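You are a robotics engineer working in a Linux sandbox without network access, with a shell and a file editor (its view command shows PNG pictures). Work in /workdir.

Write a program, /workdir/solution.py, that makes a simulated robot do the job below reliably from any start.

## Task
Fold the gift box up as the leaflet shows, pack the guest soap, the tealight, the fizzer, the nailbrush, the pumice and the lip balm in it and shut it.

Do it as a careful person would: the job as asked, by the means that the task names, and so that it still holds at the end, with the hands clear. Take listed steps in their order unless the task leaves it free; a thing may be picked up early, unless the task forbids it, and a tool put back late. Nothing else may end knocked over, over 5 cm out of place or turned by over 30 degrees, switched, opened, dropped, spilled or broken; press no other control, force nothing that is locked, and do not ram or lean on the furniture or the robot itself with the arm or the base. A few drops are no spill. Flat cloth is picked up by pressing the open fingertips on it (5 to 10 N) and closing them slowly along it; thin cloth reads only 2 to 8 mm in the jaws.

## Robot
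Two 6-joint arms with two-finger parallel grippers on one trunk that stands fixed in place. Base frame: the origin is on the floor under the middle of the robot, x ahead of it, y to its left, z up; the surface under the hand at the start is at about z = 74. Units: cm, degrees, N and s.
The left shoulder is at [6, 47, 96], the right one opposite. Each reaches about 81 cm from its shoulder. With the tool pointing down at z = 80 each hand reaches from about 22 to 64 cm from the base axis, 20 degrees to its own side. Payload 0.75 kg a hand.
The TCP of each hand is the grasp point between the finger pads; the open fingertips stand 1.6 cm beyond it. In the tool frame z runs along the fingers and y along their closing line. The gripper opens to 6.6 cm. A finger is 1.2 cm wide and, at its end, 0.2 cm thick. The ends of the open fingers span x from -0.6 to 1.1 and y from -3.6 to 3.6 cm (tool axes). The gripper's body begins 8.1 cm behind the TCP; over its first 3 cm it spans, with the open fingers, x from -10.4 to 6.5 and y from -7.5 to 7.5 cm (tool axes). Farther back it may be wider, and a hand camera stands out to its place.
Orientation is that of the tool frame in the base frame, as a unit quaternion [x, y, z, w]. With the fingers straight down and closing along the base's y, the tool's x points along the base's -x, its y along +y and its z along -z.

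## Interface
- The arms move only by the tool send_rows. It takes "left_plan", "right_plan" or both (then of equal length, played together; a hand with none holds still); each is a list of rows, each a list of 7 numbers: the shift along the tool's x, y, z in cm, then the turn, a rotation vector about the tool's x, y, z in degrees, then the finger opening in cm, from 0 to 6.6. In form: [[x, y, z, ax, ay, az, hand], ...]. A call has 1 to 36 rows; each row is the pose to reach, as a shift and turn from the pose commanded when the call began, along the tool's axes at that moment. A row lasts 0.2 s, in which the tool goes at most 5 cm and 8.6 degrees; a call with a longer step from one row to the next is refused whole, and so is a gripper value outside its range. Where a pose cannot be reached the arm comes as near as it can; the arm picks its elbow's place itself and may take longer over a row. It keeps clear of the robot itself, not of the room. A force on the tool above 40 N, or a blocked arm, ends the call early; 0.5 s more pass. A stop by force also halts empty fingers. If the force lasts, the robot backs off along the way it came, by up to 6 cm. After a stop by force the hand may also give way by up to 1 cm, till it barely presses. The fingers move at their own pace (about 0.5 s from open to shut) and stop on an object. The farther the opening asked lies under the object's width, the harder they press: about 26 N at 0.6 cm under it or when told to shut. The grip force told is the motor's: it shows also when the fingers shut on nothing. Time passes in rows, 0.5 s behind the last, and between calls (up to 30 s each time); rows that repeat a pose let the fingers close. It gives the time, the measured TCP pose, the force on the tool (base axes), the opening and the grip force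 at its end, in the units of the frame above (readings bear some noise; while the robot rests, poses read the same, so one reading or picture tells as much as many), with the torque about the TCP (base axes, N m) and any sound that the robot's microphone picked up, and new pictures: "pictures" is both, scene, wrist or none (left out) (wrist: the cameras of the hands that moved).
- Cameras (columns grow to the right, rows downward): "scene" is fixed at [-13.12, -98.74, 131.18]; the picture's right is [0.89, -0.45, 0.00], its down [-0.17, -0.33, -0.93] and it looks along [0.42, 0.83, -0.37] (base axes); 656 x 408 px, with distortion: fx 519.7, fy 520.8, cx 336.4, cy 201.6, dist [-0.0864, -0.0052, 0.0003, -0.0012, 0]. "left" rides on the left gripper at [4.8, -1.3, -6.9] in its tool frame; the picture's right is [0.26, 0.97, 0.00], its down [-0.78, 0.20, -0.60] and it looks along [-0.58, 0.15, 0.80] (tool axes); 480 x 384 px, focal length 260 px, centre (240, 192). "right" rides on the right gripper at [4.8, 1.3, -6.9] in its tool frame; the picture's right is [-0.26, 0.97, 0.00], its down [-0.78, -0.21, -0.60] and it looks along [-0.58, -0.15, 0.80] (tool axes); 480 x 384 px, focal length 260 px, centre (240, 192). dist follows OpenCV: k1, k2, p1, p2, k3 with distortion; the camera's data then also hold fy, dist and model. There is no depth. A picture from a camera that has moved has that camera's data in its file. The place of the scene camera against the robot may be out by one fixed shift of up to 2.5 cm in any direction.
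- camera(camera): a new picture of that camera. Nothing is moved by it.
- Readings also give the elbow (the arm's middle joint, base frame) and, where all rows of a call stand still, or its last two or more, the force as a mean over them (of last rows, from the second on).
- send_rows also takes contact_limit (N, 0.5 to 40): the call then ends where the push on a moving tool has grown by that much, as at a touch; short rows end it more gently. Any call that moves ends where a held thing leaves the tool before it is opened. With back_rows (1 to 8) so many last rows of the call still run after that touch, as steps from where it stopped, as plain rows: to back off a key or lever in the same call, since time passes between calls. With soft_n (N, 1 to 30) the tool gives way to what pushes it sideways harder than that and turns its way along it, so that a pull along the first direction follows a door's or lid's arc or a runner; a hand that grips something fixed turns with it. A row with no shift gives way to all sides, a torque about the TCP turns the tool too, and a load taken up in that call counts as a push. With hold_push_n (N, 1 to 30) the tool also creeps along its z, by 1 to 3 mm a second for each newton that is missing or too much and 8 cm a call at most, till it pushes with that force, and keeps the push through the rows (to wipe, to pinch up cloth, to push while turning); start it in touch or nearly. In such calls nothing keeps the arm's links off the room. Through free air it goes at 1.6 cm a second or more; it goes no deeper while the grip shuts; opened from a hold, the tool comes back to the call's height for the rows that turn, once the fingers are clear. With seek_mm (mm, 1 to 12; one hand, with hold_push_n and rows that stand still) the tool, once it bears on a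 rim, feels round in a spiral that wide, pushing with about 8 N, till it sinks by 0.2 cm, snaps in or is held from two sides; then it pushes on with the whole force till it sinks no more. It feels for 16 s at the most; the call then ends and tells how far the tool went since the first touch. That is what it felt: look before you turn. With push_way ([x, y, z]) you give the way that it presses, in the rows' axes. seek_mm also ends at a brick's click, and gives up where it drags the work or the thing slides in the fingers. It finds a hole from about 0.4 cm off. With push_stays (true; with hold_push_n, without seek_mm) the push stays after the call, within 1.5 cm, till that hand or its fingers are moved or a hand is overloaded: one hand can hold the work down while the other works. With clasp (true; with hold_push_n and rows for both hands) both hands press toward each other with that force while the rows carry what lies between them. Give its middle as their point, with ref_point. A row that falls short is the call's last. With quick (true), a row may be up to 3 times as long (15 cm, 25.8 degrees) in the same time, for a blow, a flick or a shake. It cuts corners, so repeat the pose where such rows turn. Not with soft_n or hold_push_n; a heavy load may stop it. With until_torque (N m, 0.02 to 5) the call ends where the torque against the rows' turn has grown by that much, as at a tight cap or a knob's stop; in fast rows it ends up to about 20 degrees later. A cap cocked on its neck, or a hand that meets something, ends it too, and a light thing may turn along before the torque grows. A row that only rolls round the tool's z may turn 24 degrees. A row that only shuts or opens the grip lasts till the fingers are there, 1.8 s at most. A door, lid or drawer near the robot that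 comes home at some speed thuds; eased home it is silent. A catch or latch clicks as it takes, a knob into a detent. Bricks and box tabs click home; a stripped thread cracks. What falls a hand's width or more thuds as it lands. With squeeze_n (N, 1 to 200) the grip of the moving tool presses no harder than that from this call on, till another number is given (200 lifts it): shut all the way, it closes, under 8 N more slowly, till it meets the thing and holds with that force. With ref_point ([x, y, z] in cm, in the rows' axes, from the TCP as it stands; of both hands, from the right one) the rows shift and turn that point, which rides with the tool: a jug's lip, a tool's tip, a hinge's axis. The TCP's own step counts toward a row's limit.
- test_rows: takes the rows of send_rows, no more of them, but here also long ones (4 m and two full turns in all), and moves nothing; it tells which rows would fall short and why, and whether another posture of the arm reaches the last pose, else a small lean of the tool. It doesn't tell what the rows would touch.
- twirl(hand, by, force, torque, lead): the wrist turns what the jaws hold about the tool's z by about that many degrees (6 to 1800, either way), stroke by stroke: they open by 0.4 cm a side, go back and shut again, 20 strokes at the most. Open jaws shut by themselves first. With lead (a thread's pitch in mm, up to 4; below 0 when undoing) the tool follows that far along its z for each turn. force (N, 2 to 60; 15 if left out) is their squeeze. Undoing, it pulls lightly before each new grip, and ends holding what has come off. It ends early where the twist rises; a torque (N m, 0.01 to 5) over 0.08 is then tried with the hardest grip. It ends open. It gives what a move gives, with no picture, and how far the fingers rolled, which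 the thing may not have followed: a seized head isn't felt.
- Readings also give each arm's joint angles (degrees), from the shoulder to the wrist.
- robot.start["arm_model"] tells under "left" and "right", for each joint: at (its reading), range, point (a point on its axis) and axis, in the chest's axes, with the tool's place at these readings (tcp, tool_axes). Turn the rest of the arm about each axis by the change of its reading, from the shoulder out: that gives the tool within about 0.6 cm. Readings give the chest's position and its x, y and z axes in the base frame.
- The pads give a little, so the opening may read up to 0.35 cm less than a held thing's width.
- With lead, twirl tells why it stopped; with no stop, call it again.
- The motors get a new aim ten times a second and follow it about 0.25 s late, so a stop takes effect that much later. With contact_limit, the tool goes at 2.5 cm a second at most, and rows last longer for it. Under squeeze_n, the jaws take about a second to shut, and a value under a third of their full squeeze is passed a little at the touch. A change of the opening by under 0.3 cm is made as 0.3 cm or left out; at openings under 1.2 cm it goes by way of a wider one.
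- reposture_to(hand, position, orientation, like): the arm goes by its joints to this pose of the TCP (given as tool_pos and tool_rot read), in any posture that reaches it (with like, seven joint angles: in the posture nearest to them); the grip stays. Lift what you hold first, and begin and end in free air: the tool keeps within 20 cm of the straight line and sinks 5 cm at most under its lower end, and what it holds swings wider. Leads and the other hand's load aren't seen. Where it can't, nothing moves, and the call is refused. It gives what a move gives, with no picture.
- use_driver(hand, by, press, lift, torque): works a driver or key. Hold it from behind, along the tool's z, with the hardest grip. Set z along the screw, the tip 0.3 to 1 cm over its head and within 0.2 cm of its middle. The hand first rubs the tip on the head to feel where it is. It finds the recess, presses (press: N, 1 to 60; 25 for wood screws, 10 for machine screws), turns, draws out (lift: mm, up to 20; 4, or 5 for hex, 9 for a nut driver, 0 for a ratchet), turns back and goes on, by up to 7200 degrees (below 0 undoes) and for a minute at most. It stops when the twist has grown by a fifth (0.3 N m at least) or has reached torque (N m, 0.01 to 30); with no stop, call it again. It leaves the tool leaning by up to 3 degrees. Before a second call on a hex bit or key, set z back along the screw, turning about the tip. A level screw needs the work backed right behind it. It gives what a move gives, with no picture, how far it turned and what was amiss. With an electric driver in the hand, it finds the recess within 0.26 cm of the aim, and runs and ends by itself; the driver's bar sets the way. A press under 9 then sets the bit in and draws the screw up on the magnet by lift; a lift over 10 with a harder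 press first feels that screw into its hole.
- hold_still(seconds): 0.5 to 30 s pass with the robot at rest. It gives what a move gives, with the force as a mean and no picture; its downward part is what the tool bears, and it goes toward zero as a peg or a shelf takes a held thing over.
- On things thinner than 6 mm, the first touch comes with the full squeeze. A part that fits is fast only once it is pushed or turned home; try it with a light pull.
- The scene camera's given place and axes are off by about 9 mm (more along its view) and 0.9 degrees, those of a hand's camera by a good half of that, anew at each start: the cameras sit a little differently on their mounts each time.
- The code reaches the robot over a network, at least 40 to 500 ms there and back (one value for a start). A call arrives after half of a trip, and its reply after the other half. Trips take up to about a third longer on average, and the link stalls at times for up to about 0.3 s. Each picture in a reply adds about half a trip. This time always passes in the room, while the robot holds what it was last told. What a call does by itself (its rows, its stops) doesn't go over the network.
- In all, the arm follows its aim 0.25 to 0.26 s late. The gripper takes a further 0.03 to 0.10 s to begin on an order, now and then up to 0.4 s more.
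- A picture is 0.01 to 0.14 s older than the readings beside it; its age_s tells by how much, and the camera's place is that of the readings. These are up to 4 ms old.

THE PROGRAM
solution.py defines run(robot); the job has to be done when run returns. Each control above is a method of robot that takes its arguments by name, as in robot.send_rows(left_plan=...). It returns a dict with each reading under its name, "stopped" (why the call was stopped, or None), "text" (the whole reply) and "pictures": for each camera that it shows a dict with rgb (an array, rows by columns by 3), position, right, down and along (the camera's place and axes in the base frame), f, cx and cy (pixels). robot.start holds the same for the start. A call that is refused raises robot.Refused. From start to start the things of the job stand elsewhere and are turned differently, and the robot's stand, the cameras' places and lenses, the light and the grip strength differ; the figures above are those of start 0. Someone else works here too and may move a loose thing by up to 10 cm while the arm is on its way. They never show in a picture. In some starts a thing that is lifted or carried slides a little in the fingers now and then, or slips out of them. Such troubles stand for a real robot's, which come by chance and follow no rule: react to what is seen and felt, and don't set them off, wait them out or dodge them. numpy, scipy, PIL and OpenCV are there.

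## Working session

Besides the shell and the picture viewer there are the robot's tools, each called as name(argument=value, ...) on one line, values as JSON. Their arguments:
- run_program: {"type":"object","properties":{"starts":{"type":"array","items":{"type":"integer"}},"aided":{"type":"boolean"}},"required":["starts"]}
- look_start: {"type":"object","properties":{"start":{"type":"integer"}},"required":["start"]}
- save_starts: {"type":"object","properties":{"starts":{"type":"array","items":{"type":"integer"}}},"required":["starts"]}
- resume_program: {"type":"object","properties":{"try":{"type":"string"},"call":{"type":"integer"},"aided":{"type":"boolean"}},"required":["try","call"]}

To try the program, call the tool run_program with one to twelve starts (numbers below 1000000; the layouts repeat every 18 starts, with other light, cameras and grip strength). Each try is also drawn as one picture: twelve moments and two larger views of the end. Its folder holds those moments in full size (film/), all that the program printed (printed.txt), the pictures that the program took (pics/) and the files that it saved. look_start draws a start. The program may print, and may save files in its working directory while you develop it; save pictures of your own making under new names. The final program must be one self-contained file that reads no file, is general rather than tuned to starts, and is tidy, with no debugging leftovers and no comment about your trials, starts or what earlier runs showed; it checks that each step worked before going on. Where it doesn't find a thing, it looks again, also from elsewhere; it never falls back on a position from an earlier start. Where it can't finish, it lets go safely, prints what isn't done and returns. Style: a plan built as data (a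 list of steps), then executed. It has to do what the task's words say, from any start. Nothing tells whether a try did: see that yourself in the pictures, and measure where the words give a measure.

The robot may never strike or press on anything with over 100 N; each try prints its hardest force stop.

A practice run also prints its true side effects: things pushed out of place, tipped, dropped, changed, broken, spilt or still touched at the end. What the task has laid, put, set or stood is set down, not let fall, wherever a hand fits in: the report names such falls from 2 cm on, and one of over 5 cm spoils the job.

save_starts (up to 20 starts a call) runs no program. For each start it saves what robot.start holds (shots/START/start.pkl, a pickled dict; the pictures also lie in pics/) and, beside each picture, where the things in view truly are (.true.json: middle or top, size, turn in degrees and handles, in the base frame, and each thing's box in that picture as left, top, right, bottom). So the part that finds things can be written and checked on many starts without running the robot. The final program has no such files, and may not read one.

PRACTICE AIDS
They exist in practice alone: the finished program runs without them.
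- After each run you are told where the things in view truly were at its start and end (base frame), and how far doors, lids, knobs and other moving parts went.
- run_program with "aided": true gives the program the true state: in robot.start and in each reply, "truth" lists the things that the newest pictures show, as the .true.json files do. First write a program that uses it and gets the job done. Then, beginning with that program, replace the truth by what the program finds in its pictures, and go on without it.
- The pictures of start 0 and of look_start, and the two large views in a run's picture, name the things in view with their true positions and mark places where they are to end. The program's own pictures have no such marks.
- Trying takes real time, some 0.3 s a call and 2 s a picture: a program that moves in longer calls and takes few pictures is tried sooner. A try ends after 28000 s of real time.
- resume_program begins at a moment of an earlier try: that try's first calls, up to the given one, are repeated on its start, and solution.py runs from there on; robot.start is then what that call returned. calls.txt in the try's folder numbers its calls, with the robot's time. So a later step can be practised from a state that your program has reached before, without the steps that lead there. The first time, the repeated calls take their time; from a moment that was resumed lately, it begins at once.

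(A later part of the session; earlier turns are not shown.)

```bash
cd /workdir && cat src/j_work.py
```

```text
# ---------------------------------------------------------------- moving among the things on the table

HOME = vec(25, -5, 90, 0, 80, 0)
UNCHARTED = vec(72, 0, 88), np.eye(3), vec(14, 40, 14)


class Bench:
    """Both hands at the box: what is known of the table, and the moves that all steps are made of."""

    def __init__(self, hands):
        self.hands = hands
        self.box = None
        self.doubts = dict.fromkeys(PANELS, 0.0)
        self.edge = 38.0
        self.leaflet = UNCHARTED
        self.wares = {}
        self.packed = {}
        self.holder = None
        self.depth = dict.fromkeys(hands.arms, 0.0)
        self.turned, self.tried = None, []

    def things(self, without=None):
        """What stands on the table beside the box, as blocks."""
        return [self.leaflet] + [WARES[name].block(place) for name, place in self.wares.items() if name != without]

    def blocks(self, spare=0.0):
        return [(middle, axes, half + spare) for middle, axes, half in self.box.blocks() + self.things()]

    # ------------------------------------------------------------ through free air

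    def leg(self, arm, begin, end, opening, blocks, want=1.5):
        """A course with some room between two postures, with the shoulder raised as far as it has to be, or None."""
        times = np.linspace(0, 1, 17)
        for lift in (0, 5, 12, 22, 32):
            course = begin + np.outer(times, end - begin) - np.outer(lift * np.sin(np.pi * times), (0, 1, 0, 0, 0, 0))
            tips, rots = map(np.array, zip(*map(arm.pose, course)))
            free = np.min([*room(tips, rots, opening, blocks), apart(tips, rots, opening, self.hands.other(arm))], 0)
            if np.all(free > np.minimum(want, np.minimum(free[0] + 4 * times, free[-1] + 4 - 4 * times)) - 0.05):
                return course

    def route(self, arm, q, opening, spare, want=1.5):
        """Rows that take an arm through free air to these readings, or None; the fingers move in the middle of the way."""
        blocks = self.blocks(spare)

        def ways_out(joints, gap):
            """Courses that lead from a posture into freer air."""
            yield [joints[None]]
            tip, rot = arm.pose(joints)
            for way in (6 * UP, -7 * rot[:, 2], 6 * UP - 8 * rot[:, 2], 14 * UP, 16 * UP - 12 * rot[:, 2],
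                        vec(6, 0, 12), vec(8, -8 * arm.sign, 8), vec(-5, -8 * arm.sign, 14)):
                there, margin = arm.reach(tip + way, rot)
                first = self.leg(arm, joints, there, gap, blocks, want) if margin > 0 else None
                if first is not None:
                    yield [first]
                    second = self.leg(arm, there, np.append(HOME[:5], there[5]), gap, blocks)
                    if second is not None:
                        yield [first, second]

        ends = [], []
        for options in zip_longest(ways_out(arm.aim, arm.opening), ways_out(q, opening)):
            for side, option in enumerate(options):
                if option is None:
                    continue
                ends[side].append(option)
                for out, back in product(*([option] if k == side else ends[k] for k in (0, 1))):
                    middle = self.leg(arm, out[-1][-1], back[-1][-1], max(opening, arm.opening), blocks)
                    if middle is not None:
                        parts = ([(course, arm.opening) for course in out] + [(middle, opening)]
                                 + [(course[::-1], opening) for course in back[::-1]])
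                        return [row for course, gap in parts if len(course) > 1
                                for row in self.hands.follow(arm, course, gap)]
        return self.route(arm, q, opening, spare, want - 0.7) if want > 0.5 else None

    def play(self, plans, rest=0, **options):
        if not self.hands.play(plans, rest, **options):
            raise Failed(self.hands.reply["stopped"] or "a hand fell short of its path")

    def travel(self, arm, q, opening, spare=0.0, picture=False):
        """Take an arm to these readings; the other one makes way unless it holds the box."""
        if self.holder and self.holder[0] is arm:
            self.let_go()
        self.hands.anchor(arm)
        rows, other = self.route(arm, q, opening, spare), self.hands.other(arm)
        if rows is None and not self.holder:
            self.hands.anchor(other)
            self.play({other: self.route(other, np.append(HOME[:5], other.aim[5]), other.opening, spare)})
            rows = self.route(arm, q, opening, spare)
        if rows is None:
            raise Failed("the %s hand finds no free way" % arm.name)
        self.play({arm: rows}, 2 * picture, pictures="wrist" if picture else None)

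    def park(self, arm):
        if np.abs(arm.aim - HOME)[:5].max() > 1:
            self.travel(arm, np.append(HOME[:5], arm.aim[5]), arm.opening)

    def withdraw(self, arm):
        """Open the fingers on what they hold and lift the hand out, the way that has the most room."""
        wanted = min(arm.gap + 1, WIDE_OPEN) if self.packed else WIDE_OPEN
        opening = max(arm.opening, wanted if arm.gap > 0.12 else 0)
        tip, rot = arm.pose()
        options = [(sum(min(room(tip + share * way, rot, opening, self.blocks())) for share in (0.3, 0.6, 1)), k, way)
                   for k, way in enumerate((6 * UP, -6 * rot[:, 2], 4 * UP - 3 * rot[:, 2], *(4 * UP + 3 * np.cross(UP, w)
                                            for w in (rot[:, 0], -rot[:, 0], rot[:, 1], -rot[:, 1]))))
                   if arm.reach(tip + way, rot)[1] > 0]
        arm.steady = False
        if options and min(room(tip, rot, opening, self.blocks())) < 3:
            self.hands.move(arm, [(tip, rot, opening)] * 3 + [(tip + max(options)[2], rot)], 5, squeeze_n=200)

    def recover(self):
        """Bring both hands into free air, the holding one last."""
        arms = sorted(self.hands.arms, key=lambda arm: arm.steady)
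        self.holder, self.depth = None, dict.fromkeys(arms, 0.0)
        for move, arm in product((self.withdraw, self.park), arms):
            with suppress(Failed, self.hands.robot.Refused):
                move(arm)

    # ------------------------------------------------------------ keeping the box in sight

    def expect(self, angles, doubt):
        self.box = self.box.bent(angles)
        self.doubts |= dict.fromkeys(angles, doubt)

    def glance(self, arm, search=False):
        """Follow the box in the picture that an arm's camera has now. Says whether it fits."""
        view = self.hands.view(arm)
        box, doubts, share = track(view, self.box, self.doubts, 0.7)
        if share < 0.5 and search:
            place = match_box(view.card_map(), self.box, view.camera[0], 13, 45)
            box, doubts, share = track(view, self.box.at(place), self.doubts, 1.2)
        if share >= 0.5:
            self.box, self.doubts = box, {name: doubt and max(doubt, 2.0) for name, doubt in doubts.items()}
        return share >= 0.5

    def look(self, *panels, busy=None):
        """Look at the box, from elsewhere if need be, till it is made out and the angles of some panels are known."""
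        arms = [arm for arm in self.hands.arms if arm is not busy and not arm.steady]
        used = []
        for _ in range(4):
            targets = np.concatenate([self.box.corners(name) for name in ("base", *panels)])
            options = []
            for arm in arms:
                q, eyes, seen = vantages(arm, self.hands.other(arm), targets, self.blocks(), (25, 32, 39))
                worth = seen.mean(1) - 0.002 * np.abs(q - arm.aim).max(1)
                for name in panels:
                    sight = self.box.on(name, PANELS[name].length) - eyes
                    worth += 15 * np.abs(sight @ self.box.frame(name)[1][:, 0]) / np.sum(sight ** 2, 1) / len(panels)
                for eye in used:
                    worth -= np.exp(-np.linalg.norm(eyes - eye, axis=1) / 10)
                options += [(worth.max(), arm, q[worth.argmax()], eyes[worth.argmax()])] if len(q) else []
            if not options:
                break
            _, arm, q, eye = max(options, key=lambda option: option[0])
            used.append(eye)
            self.travel(arm, q, WIDE_OPEN, picture=True)
            if self.glance(arm, search=True) and all(self.doubts[name] < 5 for name in panels):
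                return
        raise Failed("the box is not made out")

    def arrive(self, arm, stroke, turn_of_hand):
        """Take a hand to the start of a stroke, and make sure that the box still lies where it did."""
        planned = self.box.place
        self.enter(arm, stroke, turn_of_hand, picture=True)
        if not self.glance(arm):
            self.look()
            self.check_place(planned)
            if not self.holder:
                self.park(self.hands.other(arm))
            self.enter(arm, stroke, turn_of_hand)
        self.check_place(planned)

    def check_place(self, planned):
        if np.linalg.norm(wrap(self.box.place - planned) / (1.5, 1.5, 8)) > 1:
            raise Failed("the box has moved")

    def scout(self, arm, targets, count, ranges):
        """Views from which an arm's camera covers some points of the table."""
        q, _, seen = vantages(arm, self.hands.other(arm), targets, self.blocks(), ranges)
        wanted = np.ones(len(targets))
        for _ in range(min(count, len(q))):
            k = (seen @ wanted / len(targets) - 0.0006 * np.abs(q - arm.aim).max(1)).argmax()
            self.travel(arm, q[k], WIDE_OPEN, picture=True)
            wanted[seen[k]] *= 0.2
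            seen[np.abs(q - q[k]).max(1) < 25] = False
            yield self.hands.view(arm)

    # ------------------------------------------------------------ in touch

    def aim(self, arm, stroke, turn_of_hand, touch):
        tip, rot = stroke.pose(touch, turn_of_hand)
        return *arm.pressing(tip + self.depth[arm] * UP, rot, touch.force), touch.opening

    def run(self, arm, stroke, turn_of_hand, touches, speed=5.0, rest=1, **options):
        """Play touches of a stroke, while the holding hand leans against their level push."""
        plans = {arm: []}
        for touch in touches:
            rows = self.hands.line(arm, [self.aim(arm, stroke, turn_of_hand, touch)], speed, (plans[arm] or [None])[-1])
            plans[arm] += rows
            if self.holder and self.holder[0] is not arm:
                other, hold, held = self.holder
                press = hold.touches[-1]
                press = press._replace(force=press.force - touch.force * (0.6, 0.6, 0))
                begin = plans[other][-1][0] if plans.setdefault(other, []) else other.aim
                end = other.reach(*self.aim(other, hold, held, press)[:2])[0]
                plans[other] += [(begin + (end - begin) * (k + 1) / len(rows), other.opening) for k in range(len(rows))]
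        self.play({mover: rows for mover, rows in plans.items()
                   if mover is arm or max(np.abs(q - mover.aim).max() for q, _ in rows) > 0.15}, rest, **options)

    def miss(self, arm, stroke, touch):
        """How far the fingertip is from where a touch wants it."""
        tip, rot = arm.pose()
        return tip - self.depth[arm] * UP - stroke.pose(touch, touch.pitch.T @ rot)[0]

    def drive(self, arm, stroke, turn_of_hand, touches):
        """Play touches one by one and adapt the push so that the fingertip keeps up."""
        extra = 0.0
        for k, touch in enumerate(touches + touches[-1:] * 3):
            self.run(arm, stroke, turn_of_hand, [touch.harder(extra)], 6.0, 0)
            way = unit(touch.force)
            lag = -self.miss(arm, stroke, touch) @ way
            give = (arm.pose(arm.joints + arm.give(arm.joints) @ way)[0] - arm.pose()[0]) @ way
            extra = np.clip(extra + 0.6 * lag / give, -0.7 * np.linalg.norm(touch.force), 14)
            if k >= len(touches) - 1 and (lag < 0.25 or np.linalg.norm(arm.force) > 32):
                break

    def run_both(self, workers, pairs):
        """Play pairs of touches with both arms, each with its stroke and its hand's turn."""
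        plans = {arm: [(arm.aim, 0)] for arm, _, _ in workers}
        for pair in pairs:
            for (arm, stroke, turn_of_hand), touch in zip(workers, pair):
                end = arm.reach(*self.aim(arm, stroke, turn_of_hand, touch)[:2])[0]
                plans[arm] += [(q, 0) for q in np.linspace(plans[arm][-1][0], end, 4)[1:]]
        self.play(plans, 1)

    def enter(self, arm, stroke, turn_of_hand, **options):
        first = stroke.touches[0]
        self.travel(arm, arm.reach(*stroke.pose(first, turn_of_hand))[0], first.opening, **options)

    def let_go(self):
        """The holding hand leaves the box."""
        if self.holder:
            arm, hold, turn_of_hand = self.holder
            self.park(self.hands.other(arm))
            arm.steady, self.holder = False, None
            self.run(arm, hold, turn_of_hand, [hold.touches[-2], hold.touches[-3], hold.touches[1]], 8, 0)
        self.depth = dict.fromkeys(self.hands.arms, 0.0)

    # ------------------------------------------------------------ bringing the box to where the hands can work

    def can_go(self, place):
        """Whether the box stays on the table and off the other things, at a place and on its way there."""
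        rim = (edge_points(self.box, np.arange(0, len(EDGE_POINTS), 4))[0] - self.box.point(0, 0))
        step = vec(*(place - self.box.place)[:2], wrap(place[2] - self.box.place[2]))
        gaps = [distance(rim @ rot_z(share * step[2]).T + self.box.point(0, 0) + share * step * (1, 1, 0),
                         self.things()).min() for share in np.linspace(0, 1, 7)]
        return place[0] > self.edge + 6.5 and min(gaps) >= min(gaps[0], 1.0)

    def ferry(self, place):
        """The best worth, arm, stroke and turn of the hand with which the box is taken to a place."""
        sides = [side for side in ("right side", "left side") if self.box.angles[side] > 75]
        options = [(0.0, None, None, None)]
        for arm, stroke in product(self.hands.arms, [carrying(self.box, side, place) for side in sides]
                                   or [sliding(self.box, place)]):
            turns, worth = rank(arm, stroke, self.things())
            options += [(worth[0], arm, stroke, turns[0])] if len(turns) else []
        return max(options, key=lambda option: option[0])

    def station(self, worth_at, liked):
        """A place that the box can be taken to, near a liked one, that is worth more than the present one, or None.
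        The liked one is given for a lid toward the robot's right."""
        here, flat = self.box.place, max(self.box.angles["right side"], self.box.angles["left side"]) <= 75
        places = np.array(list(product(np.arange(34, 52, 1.5), np.arange(-15, 16, 2.5), np.arange(140, 221, 10.0))))
        costs = np.linalg.norm((places - liked) / (2, 5, 12), axis=1)
        if cos(here[2]) > 0:
            places = places * (1, -1, -1) + (0, 0, 180)
        if flat:
            costs[np.abs(wrap(places[:, 2] - here[2])) > np.abs(wrap(places[:, 2] - here[2])).min()] = np.inf
            places[:, 2] = here[2]
        costs += 0.3 * np.linalg.norm(wrap(places - here) / (2, 5, 12), axis=1)
        costs[np.linalg.norm(wrap(places - here) / (1, 1, 5), axis=1) < 1] = np.inf
        best, tried = (worth_at(self.box) + 0.03, None), 0
        while best[0] < 0.33 and tried < 40 and np.isfinite(costs.min()):
            place = places[costs.argmin()]
            costs[costs.argmin()] = np.inf
            if self.can_go(place):
                tried += 1
                worth = worth_at(self.box.at(place))
                if worth > best[0] and self.ferry(place)[0] > 0.1:
                    best = worth, place
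                costs += (0.8 if worth < 0.1 else 0.2) * np.exp(-np.sum((wrap(places - place) / (2, 5, 12)) ** 2, 1))
        return best[1]

    def shift(self, place):
        _, arm, stroke, turn_of_hand = self.ferry(place)
        self.park(self.hands.other(arm))
        self.arrive(arm, stroke, turn_of_hand)
        touches = stroke.touches[1:]
        self.run(arm, stroke, turn_of_hand, touches[:1], 8, 1)
        self.run(arm, stroke, turn_of_hand, touches[1:2], 8, 0)
        self.run(arm, stroke, turn_of_hand, touches[2:3], 3, 3)
        begin = arm.pose()[0]
        try:
            self.run(arm, stroke, turn_of_hand, touches[3:-2], 4, 2)
        finally:
            done = np.linalg.norm(arm.pose()[0] - begin) / (np.linalg.norm(touches[-3].point - touches[2].point) + 1e-6)
            self.box = self.box.at(place if done > 0.8 else self.box.place + done * wrap(place - self.box.place))
        self.run(arm, stroke, turn_of_hand, touches[-2:-1], 3, 2)
        self.run(arm, stroke, turn_of_hand, touches[-1:], 8, 0)
        self.look()

    def settle(self, worth_at, liked):
        """Leave the box where it is if the place is worth enough, else take it to a better one."""
        self.let_go()
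        for enough in (0.25, 0.15, 0.1):
            place = None if worth_at(self.box) >= enough else self.station(worth_at, liked)
            if place is None:
                return
            self.shift(place)

    def prepare(self, make, liked):
        """Bring the box to where the stroke and a hold that make gives can be done, put the hold on and bring the
        working hand to its start. Gives that arm and its turn, which is unlike those that failed at this step."""
        @cache
        def shared(box):
            work, holds = make(box)
            if work is None:
                return 0, None
            fresh = np.ones(len(work.turns), bool)
            for failed in self.tried:
                fresh &= np.einsum("nij,ij->n", work.turns, rot_z(box.place[2]) @ failed) < 1 + 2 * cos(12)
            work = work._replace(turns=work.turns[fresh])
            holds = [hold for hold in holds if hold.touches[-1].point[0] > self.edge + 1]
            return *cast(self.hands.arms, work, holds, self.things()), work

        self.settle(lambda box: shared(box)[0], liked)
        if shared(self.box)[1] is None:
            self.tried = []
            raise Failed("no way is found for the hands")
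        _, arm, turn_of_hand, held, hold, work = shared(self.box)
        other = self.hands.other(arm)
        self.turned = rot_z(-self.box.place[2]) @ turn_of_hand
        self.park(arm)
        self.arrive(other, hold, held)
        shift = self.box.point(0, 0) - hold.touches[0].box.point(0, 0)
        hold = hold._replace(touches=[touch._replace(point=touch.point + shift) for touch in hold.touches])
        self.run(other, hold, held, hold.touches[1:2] * 2 + hold.touches[-3:-2], 10)
        self.run(other, hold, held, hold.touches[-2:], 3)
        self.holder, other.steady, other.drag = (other, hold, held), True, np.zeros(6)
        self.run(other, hold, held, hold.touches[-1:], rest=0)
        self.arrive(arm, work, turn_of_hand)
        return arm, turn_of_hand
```

```bash
cd /workdir && cat src/k_steps.py src/l_plan.py
```

```text
# ---------------------------------------------------------------- the steps

def chart_table(bench):
    """Calibrate on the flat box, then find the table's edge, the leaflet and the things to pack."""
    place, views = survey(bench.hands)
    bench.box = Box(place)
    for arm in bench.hands.arms:
        bench.park(arm)
    for arm in bench.hands.arms:
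        views += bench.scout(arm, table_side(arm, 24), 3, (36, 44, 52))
        bench.park(arm)
    chart = Chart(views, 0, bench.edge)
    bench.edge = min(chart.near_edge(), place[0] - 8)
    bench.leaflet = chart.leaflet(bench.edge)
    bench.wares = find_wares(views, WARES, bench.edge, bench.blocks())
    for name in WARES:
        if name not in bench.wares:
            search(bench, name)


def table_side(arm, edge):
    return np.array([(x, -arm.sign * y, TABLE) for x in np.arange(edge, 77, 4) for y in range(10, 55, 4)])


def side_of(panel):
    return 1 if panel.startswith("right") else -1 if panel.startswith("left") else 0


def overhang(bench, box, panel, along):
    """Whether a flat panel's edge hangs over that of the table; None where the two are too close to tell."""
    ends = [box.on(panel, PANELS[panel].length + away, along)[0] - bench.edge for away in (0, 1.3)]
    return True if max(ends) < -1.2 else False if min(ends) > 1 else None


def pry(bench, arm, turn_of_hand, panel, along, hinge, push):
    """Lift a flat panel by its edge till its crease keeps it off the table."""
    slips = 0
    for aside in (0, 0, 0.7, -0.7, 0):
        hanging = bool(overhang(bench, bench.box, panel, along))
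        stroke = prying(bench.box, panel, along + aside, hinge, push + 2 * min(slips, 2), hanging)
        touches = stroke.touches
        for _ in range(3):
            bench.run(arm, stroke, turn_of_hand, touches[1:3])
            high = 0 if hanging else bench.miss(arm, stroke, touches[2])[2]
            bench.depth[arm] += np.clip(high, -0.8, 0.8)
            if abs(high) < 0.25:
                break
        bench.run(arm, stroke, turn_of_hand, touches[3:7])
        at_edge = bench.miss(arm, stroke, touches[6])
        if at_edge @ stroke.facing > 1.1 and at_edge[2] > 0.15:
            above = touches[1]._replace(point=touches[1].point + (1.3 + at_edge @ stroke.facing) * stroke.facing)
            bench.run(arm, stroke, turn_of_hand, [above, touches[0]], 8)
            bench.look()
            bench.enter(arm, stroke, turn_of_hand)
            continue
        bench.run(arm, stroke, turn_of_hand, touches[7:13], 1.2)
        slipped = (bench.miss(arm, stroke, touches[12]) - at_edge) @ stroke.facing > 1.5
        slips += slipped
        bench.run(arm, stroke, turn_of_hand, touches[13:] + touches[:1], 8, 2, pictures="wrist")
        bench.expect({hinge: bench.box.angles[hinge] + (0 if slipped else 9)}, 8)
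        if slipped and bench.glance(arm) and bench.box.angles[hinge] < 3:
            continue
        bench.look(hinge)
        if lifted(bench.box, panel):
            return
        bench.enter(arm, stroke, turn_of_hand)
    raise Failed("the %s stays flat" % hinge)


def lifted(box, panel):
    return box.on(panel, PANELS[panel].length, 0, -CARD / 2)[2] > TABLE + 0.5


def fold_up(bench, panel, along, holds, bend, least, station):
    """Pry a panel up and bend it so far over that it springs back to at least an angle."""
    if bench.box.angles[panel] >= least:
        return
    if bench.box.angles[panel] > 60:
        bend = min(bend + 10, 170)

    def make(box):
        stroke, hanging = bending(box.bent({panel: max(box.angles[panel], 12)}), panel, along, bend), overhang(
            bench, box, panel, along)
        if not lifted(box, panel):
            first = prying(box, panel, along, panel, 10, hanging)
            stroke = None if hanging is None else first._replace(touches=first.touches + stroke.touches)
        return stroke, [holding(box, -side_of(panel) * x, y, 23) for x, y in holds]

    arm, turn_of_hand = bench.prepare(make, station)
    if not lifted(bench.box, panel):
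        pry(bench, arm, turn_of_hand, panel, along, panel, 10)
    for _ in range(3):
        stroke = bending(bench.box, panel, along, bend)
        bench.enter(arm, stroke, turn_of_hand)
        bench.expect({panel: 0.6 * (bend - 13)}, 90)
        bench.run(arm, stroke, turn_of_hand, stroke.touches[1:-10])
        bench.expect({ear: -20 for ear in family(panel)[1:]}, 45)
        bench.drive(arm, stroke, turn_of_hand, stroke.touches[-10:-5])
        bench.run(arm, stroke, turn_of_hand, stroke.touches[-5:])
        bench.look(panel)
        if bench.box.angles[panel] >= least:
            break
        if bench.box.angles[panel] < 20:
            bench.expect({panel: 0}, 2)
            raise Failed("the finger did not get under the %s" % panel)
        if bench.box.angles[panel] > least - 25:
            bend = min(bend + (least + 4 - bench.box.angles[panel]) / 0.6, 172)
    if bench.box.angles[panel] < least - 3:
        raise Failed("the %s springs back too far" % panel)


def turn_in(bench, ear, station):
    """Sweep an ear in so far that it springs back to about square."""
    end = np.sign(PANELS[ear].crease[1])
    side, bend = PANELS[ear].parent, 155
    if bench.doubts[ear] > 5:
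        bench.look(ear)
    if bench.box.angles[ear] >= 78:
        return
    arm, turn_of_hand = bench.prepare(lambda box: (sweeping(box, ear, bend), [
        holding(box, -side_of(ear) * x, -end * y, 15) for x, y in ((2, 2), (4, 3.5), (0, 4))]), station)
    for _ in range(3):
        stroke = sweeping(bench.box, ear, bend)
        bench.enter(arm, stroke, turn_of_hand)
        bench.expect({ear: 50}, 100)
        bench.expect({side: bench.box.angles[side]}, 6)
        bench.run(arm, stroke, turn_of_hand, stroke.touches[1:10], 8, 3)
        bench.run(arm, stroke, turn_of_hand, stroke.touches[10:], 7)
        bench.expect({ear: 88}, 100)
        bench.look(ear)
        if bench.box.angles[ear] >= 78:
            return
        bend = min(bend + 8, 170)
    raise Failed("the %s springs back too far" % ear)


def front_locked(box):
    return box.angles["front wall"] > 82 and box.angles["wall top"] + box.angles["inner wall"] > 168


def work_wall(bench, worker, touches, speed=3, rest=1, **options):
    """Play touches at the front wall. It comes and goes between the fingers, which the robot takes for a lost thing."""
    for _ in range(3):
        try:
            return bench.run(*worker, touches, speed, rest, **options)
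        except Failed as trouble:
            if "left the tool" not in str(trouble):
                raise
            touches = touches[-1:]


def roll_over(bench, worker):
    """Raise the front wall and turn its inner half down; where that catches on the ears, ease off and come again."""
    arm, stroke, _ = worker
    box = stroke.touches[0].box
    work_wall(bench, worker, stroke.touches[1:7])
    for touch in stroke.touches[7:-9]:
        work_wall(bench, worker, [touch])
    for inward in (5, -2, 1, -6):
        touches = rolling(box, inward).touches
        for touch in touches[-9:-6]:
            work_wall(bench, worker, [touch])
        if bench.miss(arm, stroke, touches[-7])[2] < 0.4:
            for touch in stroke.touches[-6:]:
                work_wall(bench, worker, [touch])
            return
    raise Failed("the inner wall catches on the ears")


def pinch_front(bench, worker):
    """Pinch the doubled wall shut. Where its tabs jam on the base, a rock of the hand lifts them over it."""
    arm, box = worker[0], bench.box
    work_wall(bench, worker, [astride(box, 0.4, 0.01)], rest=3)
    for push in (4, 4, 8, 8, 12, 12, 14):
        if arm.gap > 1.3:
            work_wall(bench, worker, [astride(box, 0.8, 0.01, -4, push, tilt) for tilt in (-7, 0, 7, 14, 7)]
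                      + [astride(box, 0.8, 0.01, 0, 2)], rest=2)
    if arm.gap > 1.3:
        raise Failed("the tabs jam on the base")


def click_front(bench, worker):
    """Press the doubled wall down, held in the fingers or else from above, till both tabs click."""
    arm, box, hands = worker[0], bench.box, bench.hands
    for squeeze in (12, 20, 200):
        if hands.clicks < 2:
            work_wall(bench, worker, [astride(box, max(arm.pose()[0][2] - TABLE, 0.8), 1.6), astride(box, 2.2, 1.6)], 5, 2)
            work_wall(bench, worker, [astride(box, 2.2, 0.01)], rest=5, squeeze_n=squeeze)
            for down in (8, 14, 20):
                if hands.clicks < 2:
                    work_wall(bench, worker, [astride(box, 2, 0.01, down)], rest=2)
            work_wall(bench, worker, [astride(box, 1.6, 0.01)], 5, 0)
    work_wall(bench, worker, [astride(box, 1.6, 2.4)], 5, 2, squeeze_n=200)
    work_wall(bench, worker, [astride(box, 4, 4), astride(box, 8, WIDE_OPEN)], 5)
    if hands.clicks == 1:
        work_wall(bench, worker, [on_front(box, 3), on_front(box, 2)], 5, 3)
        work_wall(bench, worker, [on_front(box, 0, 8), on_front(box, 0, 16)], rest=2)
        work_wall(bench, worker, [on_front(box, 5)], 6)
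    if not hands.clicks:
        raise Failed("the tabs do not click in")


def lock_front(bench, station):
    """Raise the front wall, roll its inner half over the ears and click its tabs into the base."""
    if front_locked(bench.box):
        return
    if not lifted(bench.box, "inner wall"):
        arm, turn_of_hand = bench.prepare(lambda box: (prying(box, "inner wall", 0, "front wall", 8, False),
                                                       [holding(box, 0, y, 20) for y in (4, 6)]), station)
        pry(bench, arm, turn_of_hand, "inner wall", 0, "front wall", 8)
    arm, turn_of_hand = bench.prepare(lambda box: (rolling(box), [holding(box, 0, y, 22) for y in (1, 3, 5)]), station)
    worker = arm, rolling(bench.box), turn_of_hand
    bench.hands.clicks = 0
    bench.expect(rolled(50, 70), 90)
    try:
        roll_over(bench, worker)
        bench.turned = None
        pinch_front(bench, worker)
        click_front(bench, worker)
    finally:
        if bench.hands.clicks:
            bench.expect(rolled(89, 179), 1)
    bench.look("front wall")
    if not front_locked(bench.box):
        raise Failed("the front wall is not locked")


def with_base_holds(stroke):
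    """A stroke on the lid and holds on the base that are out of the lid's way."""
    states = sorted((touch.box for touch in stroke.touches), key=lid_slope)[-3:]
    return stroke, [holding(stroke.touches[0].box, 0, y, 18, states) for y in (-2, 0)] + [
        steadying(stroke.touches[0].box, 0, 18, states)]


def lid_slope(box):
    return box.angles["back wall"] + box.angles["lid"]


def raise_back(bench, wing, station):
    """Swing the lid up by a wing to start the back wall's crease, then push the back wall upright."""
    if lid_slope(bench.box) < 14:
        arm, turn_of_hand = bench.prepare(lambda box: with_base_holds(hoisting(box, wing)), station)
        stroke = hoisting(bench.box, wing)
        bench.expect({"back wall": 22}, 30)
        bench.expect({"lid": 0}, 2)
        for first, last, rest in ((1, 2, 1), (2, 3, 4), (3, 9, 1), (9, 11, 0), (11, 12, 3), (12, 13, 0)):
            bench.run(arm, stroke, turn_of_hand, stroke.touches[first:last], rest=rest)
        bench.look("back wall", "lid")
        if lid_slope(bench.box) < 14:
            raise Failed("the back wall stays flat")
    if lid_slope(bench.box) < 35:
        arm, turn_of_hand = bench.prepare(lambda box: with_base_holds(raising(box)), station)
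        stroke = raising(bench.box)
        bench.expect({"back wall": 40}, 25)
        bench.expect({"lid": 5, "flap": bench.box.angles["flap"]}, 4)
        bench.run(arm, stroke, turn_of_hand, stroke.touches[1:-4])
        bench.run(arm, stroke, turn_of_hand, stroke.touches[-4:], 8)
        bench.look("back wall", "lid")
        if lid_slope(bench.box) < 35:
            raise Failed("the back wall sinks back")


TUCKED, LEVEL = 166, 178


def shutting_strokes(box):
    last = lowering(box)[-1].box
    return shutting(box), [steadying(box, 0, 18, [last.bent({"lid": last.angles["lid"] + more}) for more in (0, 4, 8)])]


def lid_under(bench, arm):
    """The lid's angle as the fingertip that presses on it tells."""
    _, y, z = (arm.pose()[0] - bench.box.point(0, 7.3, 4.84)) @ rot_z(bench.box.place[2])
    return 94.6 - heading((-y, z))


def tuck_flap(bench, station):
    """Push the lid over and lead its flap in behind the front wall."""
    if bench.box.angles["lid"] > 25:
        bench.expect({"flap": 60}, 70)
        bench.look("flap")
    arm, turn_of_hand = bench.prepare(shutting_strokes, station)
    box = bench.box.bent({"flap": min(bench.box.angles["flap"], 80)})
    pusher, tucker = (arm, shutting(box), turn_of_hand), bench.holder
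    other, hold, _ = tucker
    bench.expect({"back wall": 60, "lid": 50}, 90)
    bench.run(*pusher, lowering(box)[1:], 4)
    other.steady, bench.holder = False, None
    clear = Touch(box.point(0, -11, 8.5), box)
    bench.run(*tucker, [hold.touches[-3], clear], 6)
    bench.run(*pusher, [pressing(box, np.clip(122 - box.angles["flap"], 55, 62), 3.5)], 3)
    box = box.bent({"lid": lid_under(bench, arm)})
    if box.angles["lid"] > 68:
        raise Failed("the lid has gone down too early")
    bench.run(*tucker, [on_flap(box, box.angles["lid"], box.angles["flap"], away) for away in (2.5, 1)], 4)
    pairs = tucking(box, 112)
    bench.run_both((pusher, tucker), pairs[:5])
    bench.run_both((pusher, tucker), pairs[5:])
    bench.run_both((pusher, tucker), leaving(box))
    bench.run(*tucker, [clear], 8, 0)
    if lid_under(bench, arm) < 79:
        raise Failed("the flap does not go in")
    pat_lid(bench, *pusher)


def pat_lid(bench, arm, stroke, turn_of_hand):
    """Press the lid home, lift the hand off and see how the lid stays."""
    touches = patting(bench.box).touches
    bench.run(arm, stroke, turn_of_hand, touches[2:3], 3, 2)
    bench.run(arm, stroke, turn_of_hand, touches[3:], 3)
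    bench.expect({"back wall": 88, "lid": 93}, 90)
    bench.expect({"flap": 86}, 2)
    bench.park(bench.hands.other(arm))
    bench.look("lid")


def shut_lid(bench, station):
    """Tuck the lid's flap in, and press the lid till it lies level."""
    if lid_slope(bench.box) < TUCKED:
        tuck_flap(bench, station)
    for _ in range(2):
        if TUCKED <= lid_slope(bench.box) < LEVEL:
            stroke = patting(bench.box)
            arm, (turns, _) = max(((arm, rank(arm, stroke, bench.things())) for arm in bench.hands.arms),
                                  key=lambda option: option[1][1].max(initial=0))
            if not len(turns):
                raise Failed("no hand reaches the lid")
            bench.enter(arm, stroke, turns[0])
            pat_lid(bench, arm, stroke, turns[0])
    if lid_slope(bench.box) < LEVEL:
        raise Failed("the lid does not stay shut")


# ---------------------------------------------------------------- packing

GRIP = 10


def inside(box, place):
    return bool(np.all(np.abs((place - box.place)[:2] @ rot_z(box.place[2])[:2, :2]) < (9, 7.4)))


def contents(bench, box):
    return [WARES[name].block(slot_place(box, slot)) for name, slot in bench.packed.items()]


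def sight_ware(bench, views, name, reach=3):
    """Note where views show a thing, and any other that is not packed yet. Says whether they show it.
    Within a reach of where it last lay its shape is enough, for it may have turned over."""
    names = [other for other in WARES if other not in bench.packed]
    found = find_wares(views, names, bench.edge, bench.box.blocks() + [bench.leaflet])
    if name not in found:
        found |= find_inside(views[-1], name, bench.box, contents(bench, bench.box))
    if name not in found:
        likes = find_wares(views, [name], bench.edge, bench.box.blocks() + bench.things(name), 0.2)
        found |= {name: place for place in likes.values() if np.hypot(*(place - bench.wares.get(name, 0))[:2]) < reach}
    bench.wares |= {other: place for other, place in found.items() if other == name or other not in bench.wares
                    or np.hypot(*(place - bench.wares[other])[:2]) < 12}
    return name in found


def search(bench, name):
    """Look for a thing round where it last lay, then all over the table. Says whether it was found."""
    areas = [(arm, table_side(arm, bench.edge + 2), 4, (30, 38, 46)) for arm in bench.hands.arms]
    if name in bench.wares:
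        last = vec(*bench.wares[name][:2], TABLE)
        areas.sort(key=lambda area: area[0].sign * last[1])
        areas[:0] = [(areas[0][0], middle + vec(*product((-8, 0, 8), (-8, 0, 8), (0,))), 2, (28, 35, 42))
                     for middle in (last, bench.box.point(0, 0))]
    views = []
    for arm, *area in areas:
        bench.park(bench.hands.other(arm))
        for view in bench.scout(arm, *area):
            views.append(view)
            if sight_ware(bench, [view], name):
                return True
    return bool(views) and sight_ware(bench, views, name, np.inf)


def slot_place(box, slot):
    return vec(*box.point(*slot[:2])[:2], box.place[2] + slot[2])


def lean_of(turns):
    """How far hands lean about their closing line, toward their camera's side or away from it."""
    return np.round(np.degrees(np.arcsin(turns[..., 2, 0])))


class Haul(NamedTuple):
    """A thing's way to a target in the box or on the table; the fingers close across it, or askew by an angle."""
    name: str
    target: tuple
    boxed: bool
    skew: float = 0

    @property
    def width(self):
        return WARES[self.name].size[1 if abs(self.skew) < 45 else 0]

    def held_by(self, arm):
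        return -0.6 < arm.gap - self.width < 0.6 + abs(self.skew) / 30

    def stroke(self, box, place, play):
        yaws = range(0, 360, 15) if WARES[self.name].round else (0, 180)
        turns = ramps(rot_z(place[2] + self.skew)[:, 1], (0,), yaws, range(0, 46, 9))
        return handling(box, vec(*place[:2], TABLE + CARD * inside(box, place)), turns,
                        min(self.width + play + abs(self.skew) / 25, WIDE_OPEN))

    def taking(self, box, place):
        return self.stroke(box, place, 1.2 if inside(box, place) else 2.4)

    def putting(self, box):
        return self.stroke(box, slot_place(box, self.target) if self.boxed else vec(*self.target), 0.5)


def share_haul(bench, box, haul):
    """The best worth, arm and turns of its hand for a haul; the hand leans alike at both ends."""
    best = 0.0, None, None, None
    things = bench.things(haul.name) + contents(bench, box)
    for arm in bench.hands.arms:
        takes, taking = rank(arm, haul.taking(box, bench.wares[haul.name]), things)
        if len(takes):
            puts, putting = rank(arm, haul.putting(box), things)
            worth = (0.8 * np.minimum(taking[:, None], putting) + 0.1 * (taking[:, None] + putting)
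                     - 0.002 * np.abs(lean_of(puts))) * (lean_of(takes)[:, None] == lean_of(puts))
            if worth.size and worth.max() > best[0]:
                i, k = np.unravel_index(worth.argmax(), worth.shape)
                best = worth.max(), arm, takes[i], puts[k]
    return best


def take_ware(bench, haul):
    """Grip a thing where it lies. Gives the arm, its stroke and its hand's turns for both ends of the haul."""
    name = haul.name
    for _ in range(4):
        _, arm, take, put = share_haul(bench, bench.box, haul)
        if arm is None:
            raise Failed("no way is found to move the %s" % name)
        planned = bench.wares[name]
        bench.park(bench.hands.other(arm))
        bench.enter(arm, haul.taking(bench.box, planned), take, picture=True)
        if not sight_ware(bench, [bench.hands.view(arm)], name) and not search(bench, name):
            raise Failed("the %s is not found" % name)
        twist = wrap(2 * (bench.wares[name] - planned)[2]) / 2
        if np.hypot(*(bench.wares[name] - planned)[:2]) < 1.5 and abs(twist) < 15:
            break
    else:
        raise Failed("the %s does not lie still" % name)
    stroke, take = haul.taking(bench.box, bench.wares[name]), rot_z(twist) @ take
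    _, near, down = stroke.touches
    bench.enter(arm, stroke, take)
    bench.run(arm, stroke, take, [near, down], 7, 2)
    bench.run(arm, stroke, take, [down._replace(opening=0.01)], rest=7, squeeze_n=GRIP)
    if not haul.held_by(arm):
        raise Failed("the %s is not in the fingers" % name)
    return arm, stroke, take, put


def bring(bench, arm, stroke, turn_of_hand, **options):
    bench.travel(arm, arm.reach(*stroke.pose(stroke.touches[0], turn_of_hand))[0], 0.01, 1.5, **options)


def lay_ware(bench, haul, arm, stroke, turn_of_hand):
    """Set the held thing down from above, and lift the hand off it."""
    above, near, down = stroke.touches
    bench.run(arm, stroke, turn_of_hand, [touch._replace(opening=0.01)
                                          for touch in (above, near, down._replace(force=-1.5 * UP))], 6, 2)
    if not haul.held_by(arm):
        raise Failed("the %s has slipped out" % haul.name)
    bench.run(arm, stroke, turn_of_hand, [down], rest=3)
    bench.run(arm, stroke, turn_of_hand, [near, above], 8, 0, squeeze_n=200)
    bench.run(arm, stroke, turn_of_hand, [above._replace(opening=WIDE_OPEN)], rest=3, pictures="wrist")


def carry_ware(bench, haul):
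    """Take a thing to its target, or after a trouble back to where it lay. Gives the arm, which is left above it."""
    arm, stroke, take, put = take_ware(bench, haul)
    planned = bench.box.place
    try:
        bench.run(arm, stroke, take, [stroke.touches[0]._replace(opening=0.01)], 10, 0)
        bring(bench, arm, haul.putting(bench.box), put, picture=haul.boxed)
        if haul.boxed and not bench.glance(arm):
            bench.look(busy=arm)
            bench.park(bench.hands.other(arm))
        bench.check_place(planned)
        lay_ware(bench, haul, arm, haul.putting(bench.box), put)
    except (Failed, bench.hands.robot.Refused):
        if haul.held_by(arm):
            tip, rot = arm.pose()
            bench.hands.move(arm, [(np.maximum(tip, (-np.inf, -np.inf, TABLE + 8.5)), rot)])
            bring(bench, arm, stroke, take)
            lay_ware(bench, haul, arm, stroke, take)
        else:
            bench.wares[haul.name] = vec(*arm.pose()[0][:2], 0)
        raise
    return arm


def fetch(bench, name):
    """Move a thing that the hand reaches only at a slant to a free spot nearer to its arm."""
    place = bench.wares[name]
    spots = np.array(list(product(np.arange(bench.edge + 7, 54, 2), np.sign(place[1]) * np.arange(20, 50, 2), (TABLE,))))
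    spots = spots[distance(spots, bench.box.blocks() + bench.things(name)) > 7]
    spots = spots[np.argsort(np.hypot(spots[:, 0] - 44, np.abs(spots[:, 1]) - 38))[:12:4]]
    hauls = [Haul(name, (*spot[:2], angle), False, skew) for spot in spots for angle, skew in (
        [(0, 0)] if WARES[name].round else product((0, 45, -45, 90), (0, 15, -15, 30, -30, 90, 78, 102)))]
    if not hauls:
        raise Failed("there is no free spot for the %s" % name)
    haul = max(hauls, key=lambda h: share_haul(bench, bench.box, h)[0] / (1 + abs(h.skew) / 60))
    carry_ware(bench, haul)
    bench.wares[name] = vec(*haul.target)


def pack(bench, name, slot):
    """Lay a thing in its place in the box."""
    haul = Haul(name, slot, True)
    if name not in bench.wares and not search(bench, name):
        raise Failed("the %s is not found" % name)
    place = bench.wares[name]
    if not inside(bench.box, place):
        stroke = haul.taking(Box((-100, 0, 0)), place)
        upright = stroke._replace(turns=stroke.turns[np.abs(lean_of(stroke.turns)) < 20])
        if max(rank(arm, upright, bench.things(name))[1].max(initial=0) for arm in bench.hands.arms) < 0.2:
            fetch(bench, name)
        lid_side = bench.wares[name][1] * bench.box.way(0, 1)[1] > 0
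        bench.settle(lambda box: share_haul(bench, box, haul)[0], (37, -7 if lid_side else 7, 180))
    if inside(bench.box, place) and not share_haul(bench, bench.box, haul)[0]:
        slot = wrap(place - bench.box.place) @ rot_z(bench.box.place[2])
    else:
        arm = carry_ware(bench, haul)
        bench.glance(arm)
        if covered(bench.hands.view(arm), bench.box.point(*slot[:2], CARD + 1.6)) < -0.5:
            raise Failed("the %s is not in its place" % name)
    del bench.wares[name]
    bench.packed[name] = slot


# ---------------------------------------------------------------- the plan

class Step(NamedTuple):
    what: str
    action: Callable
    arguments: tuple = ()


MIDDLE = 40, 0, 180
SLOTS = {"guest soap": (-4.6, 3.0, 90), "tealight": (5.5, -2.4, 0), "fizzer": (1.1, -2.4, 0),
         "nailbrush": (0.0, 3.0, 90), "pumice": (4.7, 3.0, 90), "lip balm": (-4.3, -3.0, 0)}


def make_plan(box):
    """The steps of the job. Each fold names the place of the box at which the arms reach it best."""
    near, far = ("right", "left") if cos(box.place[2]) < 0 else ("left", "right")
    side_holds, wing_holds, flap_holds = ((3, 0), (6, 0)), ((3, 17), (3, 14), (0, 13)), ((0, 15), (0, 13.5))
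    return [
        Step("fold up the near side", fold_up, (near + " side", 0, side_holds, 163, 85, (42, 0, 180))),
        Step("fold up the far side", fold_up, (far + " side", 0, side_holds, 163, 85, (37, 0, 180))),
        *(Step("turn in the %s front ear" % side, turn_in, (side + " front ear", MIDDLE)) for side in (far, near)),
        Step("roll the front wall over and lock it", lock_front, (MIDDLE,)),
        *(Step("turn in the %s back ear" % side, turn_in, (side + " back ear", MIDDLE)) for side in (far, near)),
        Step("fold the far wing of the lid", fold_up, (far + " wing", -0.8, wing_holds, 168, 89, (40, 8, 170))),
        Step("fold the flap of the lid", fold_up, ("flap", 0, flap_holds, 118, 58, (40, 8, 175))),
        Step("fold the near wing of the lid", fold_up, (near + " wing", -0.8, wing_holds, 168, 89, (40, 10, 188))),
        Step("raise the back wall", raise_back, (near + " wing", MIDDLE)),
        *(Step("pack the " + name, pack, (name, slot)) for name, slot in SLOTS.items()),
        Step("shut the lid", shut_lid, (MIDDLE,))]


def attempt(bench, step, tries=6):
    """Do a step; after a trouble get the hands clear, look again and go on from what is seen."""
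    bench.tried = []
    for count in range(tries):
        bench.turned = None
        try:
            if count and bench.box:
                bench.look(*(name for name, doubt in bench.doubts.items() if doubt > 5))
            step.action(bench, *step.arguments)
            return True
        except (Failed, bench.hands.robot.Refused) as trouble:
            print("Trying to %s: %s." % (step.what, trouble))
            bench.tried += [] if bench.turned is None else [bench.turned]
            bench.recover()
    return False


def finish(bench):
    bench.let_go()
    for arm in bench.hands.arms:
        bench.park(arm)


def run(robot):
    bench = Bench(Hands(robot))
    if not attempt(bench, Step("find the box and the things", chart_table)):
        print("Nothing is done: the box was not found.")
        return
    plan = make_plan(bench.box)
    while plan and attempt(bench, plan[0]):
        plan.pop(0)
    attempt(bench, Step("take the hands clear", finish), 1)
    print("Not done: %s." % "; ".join(step.what for step in plan) if plan else "The box is folded, packed and shut.")
```

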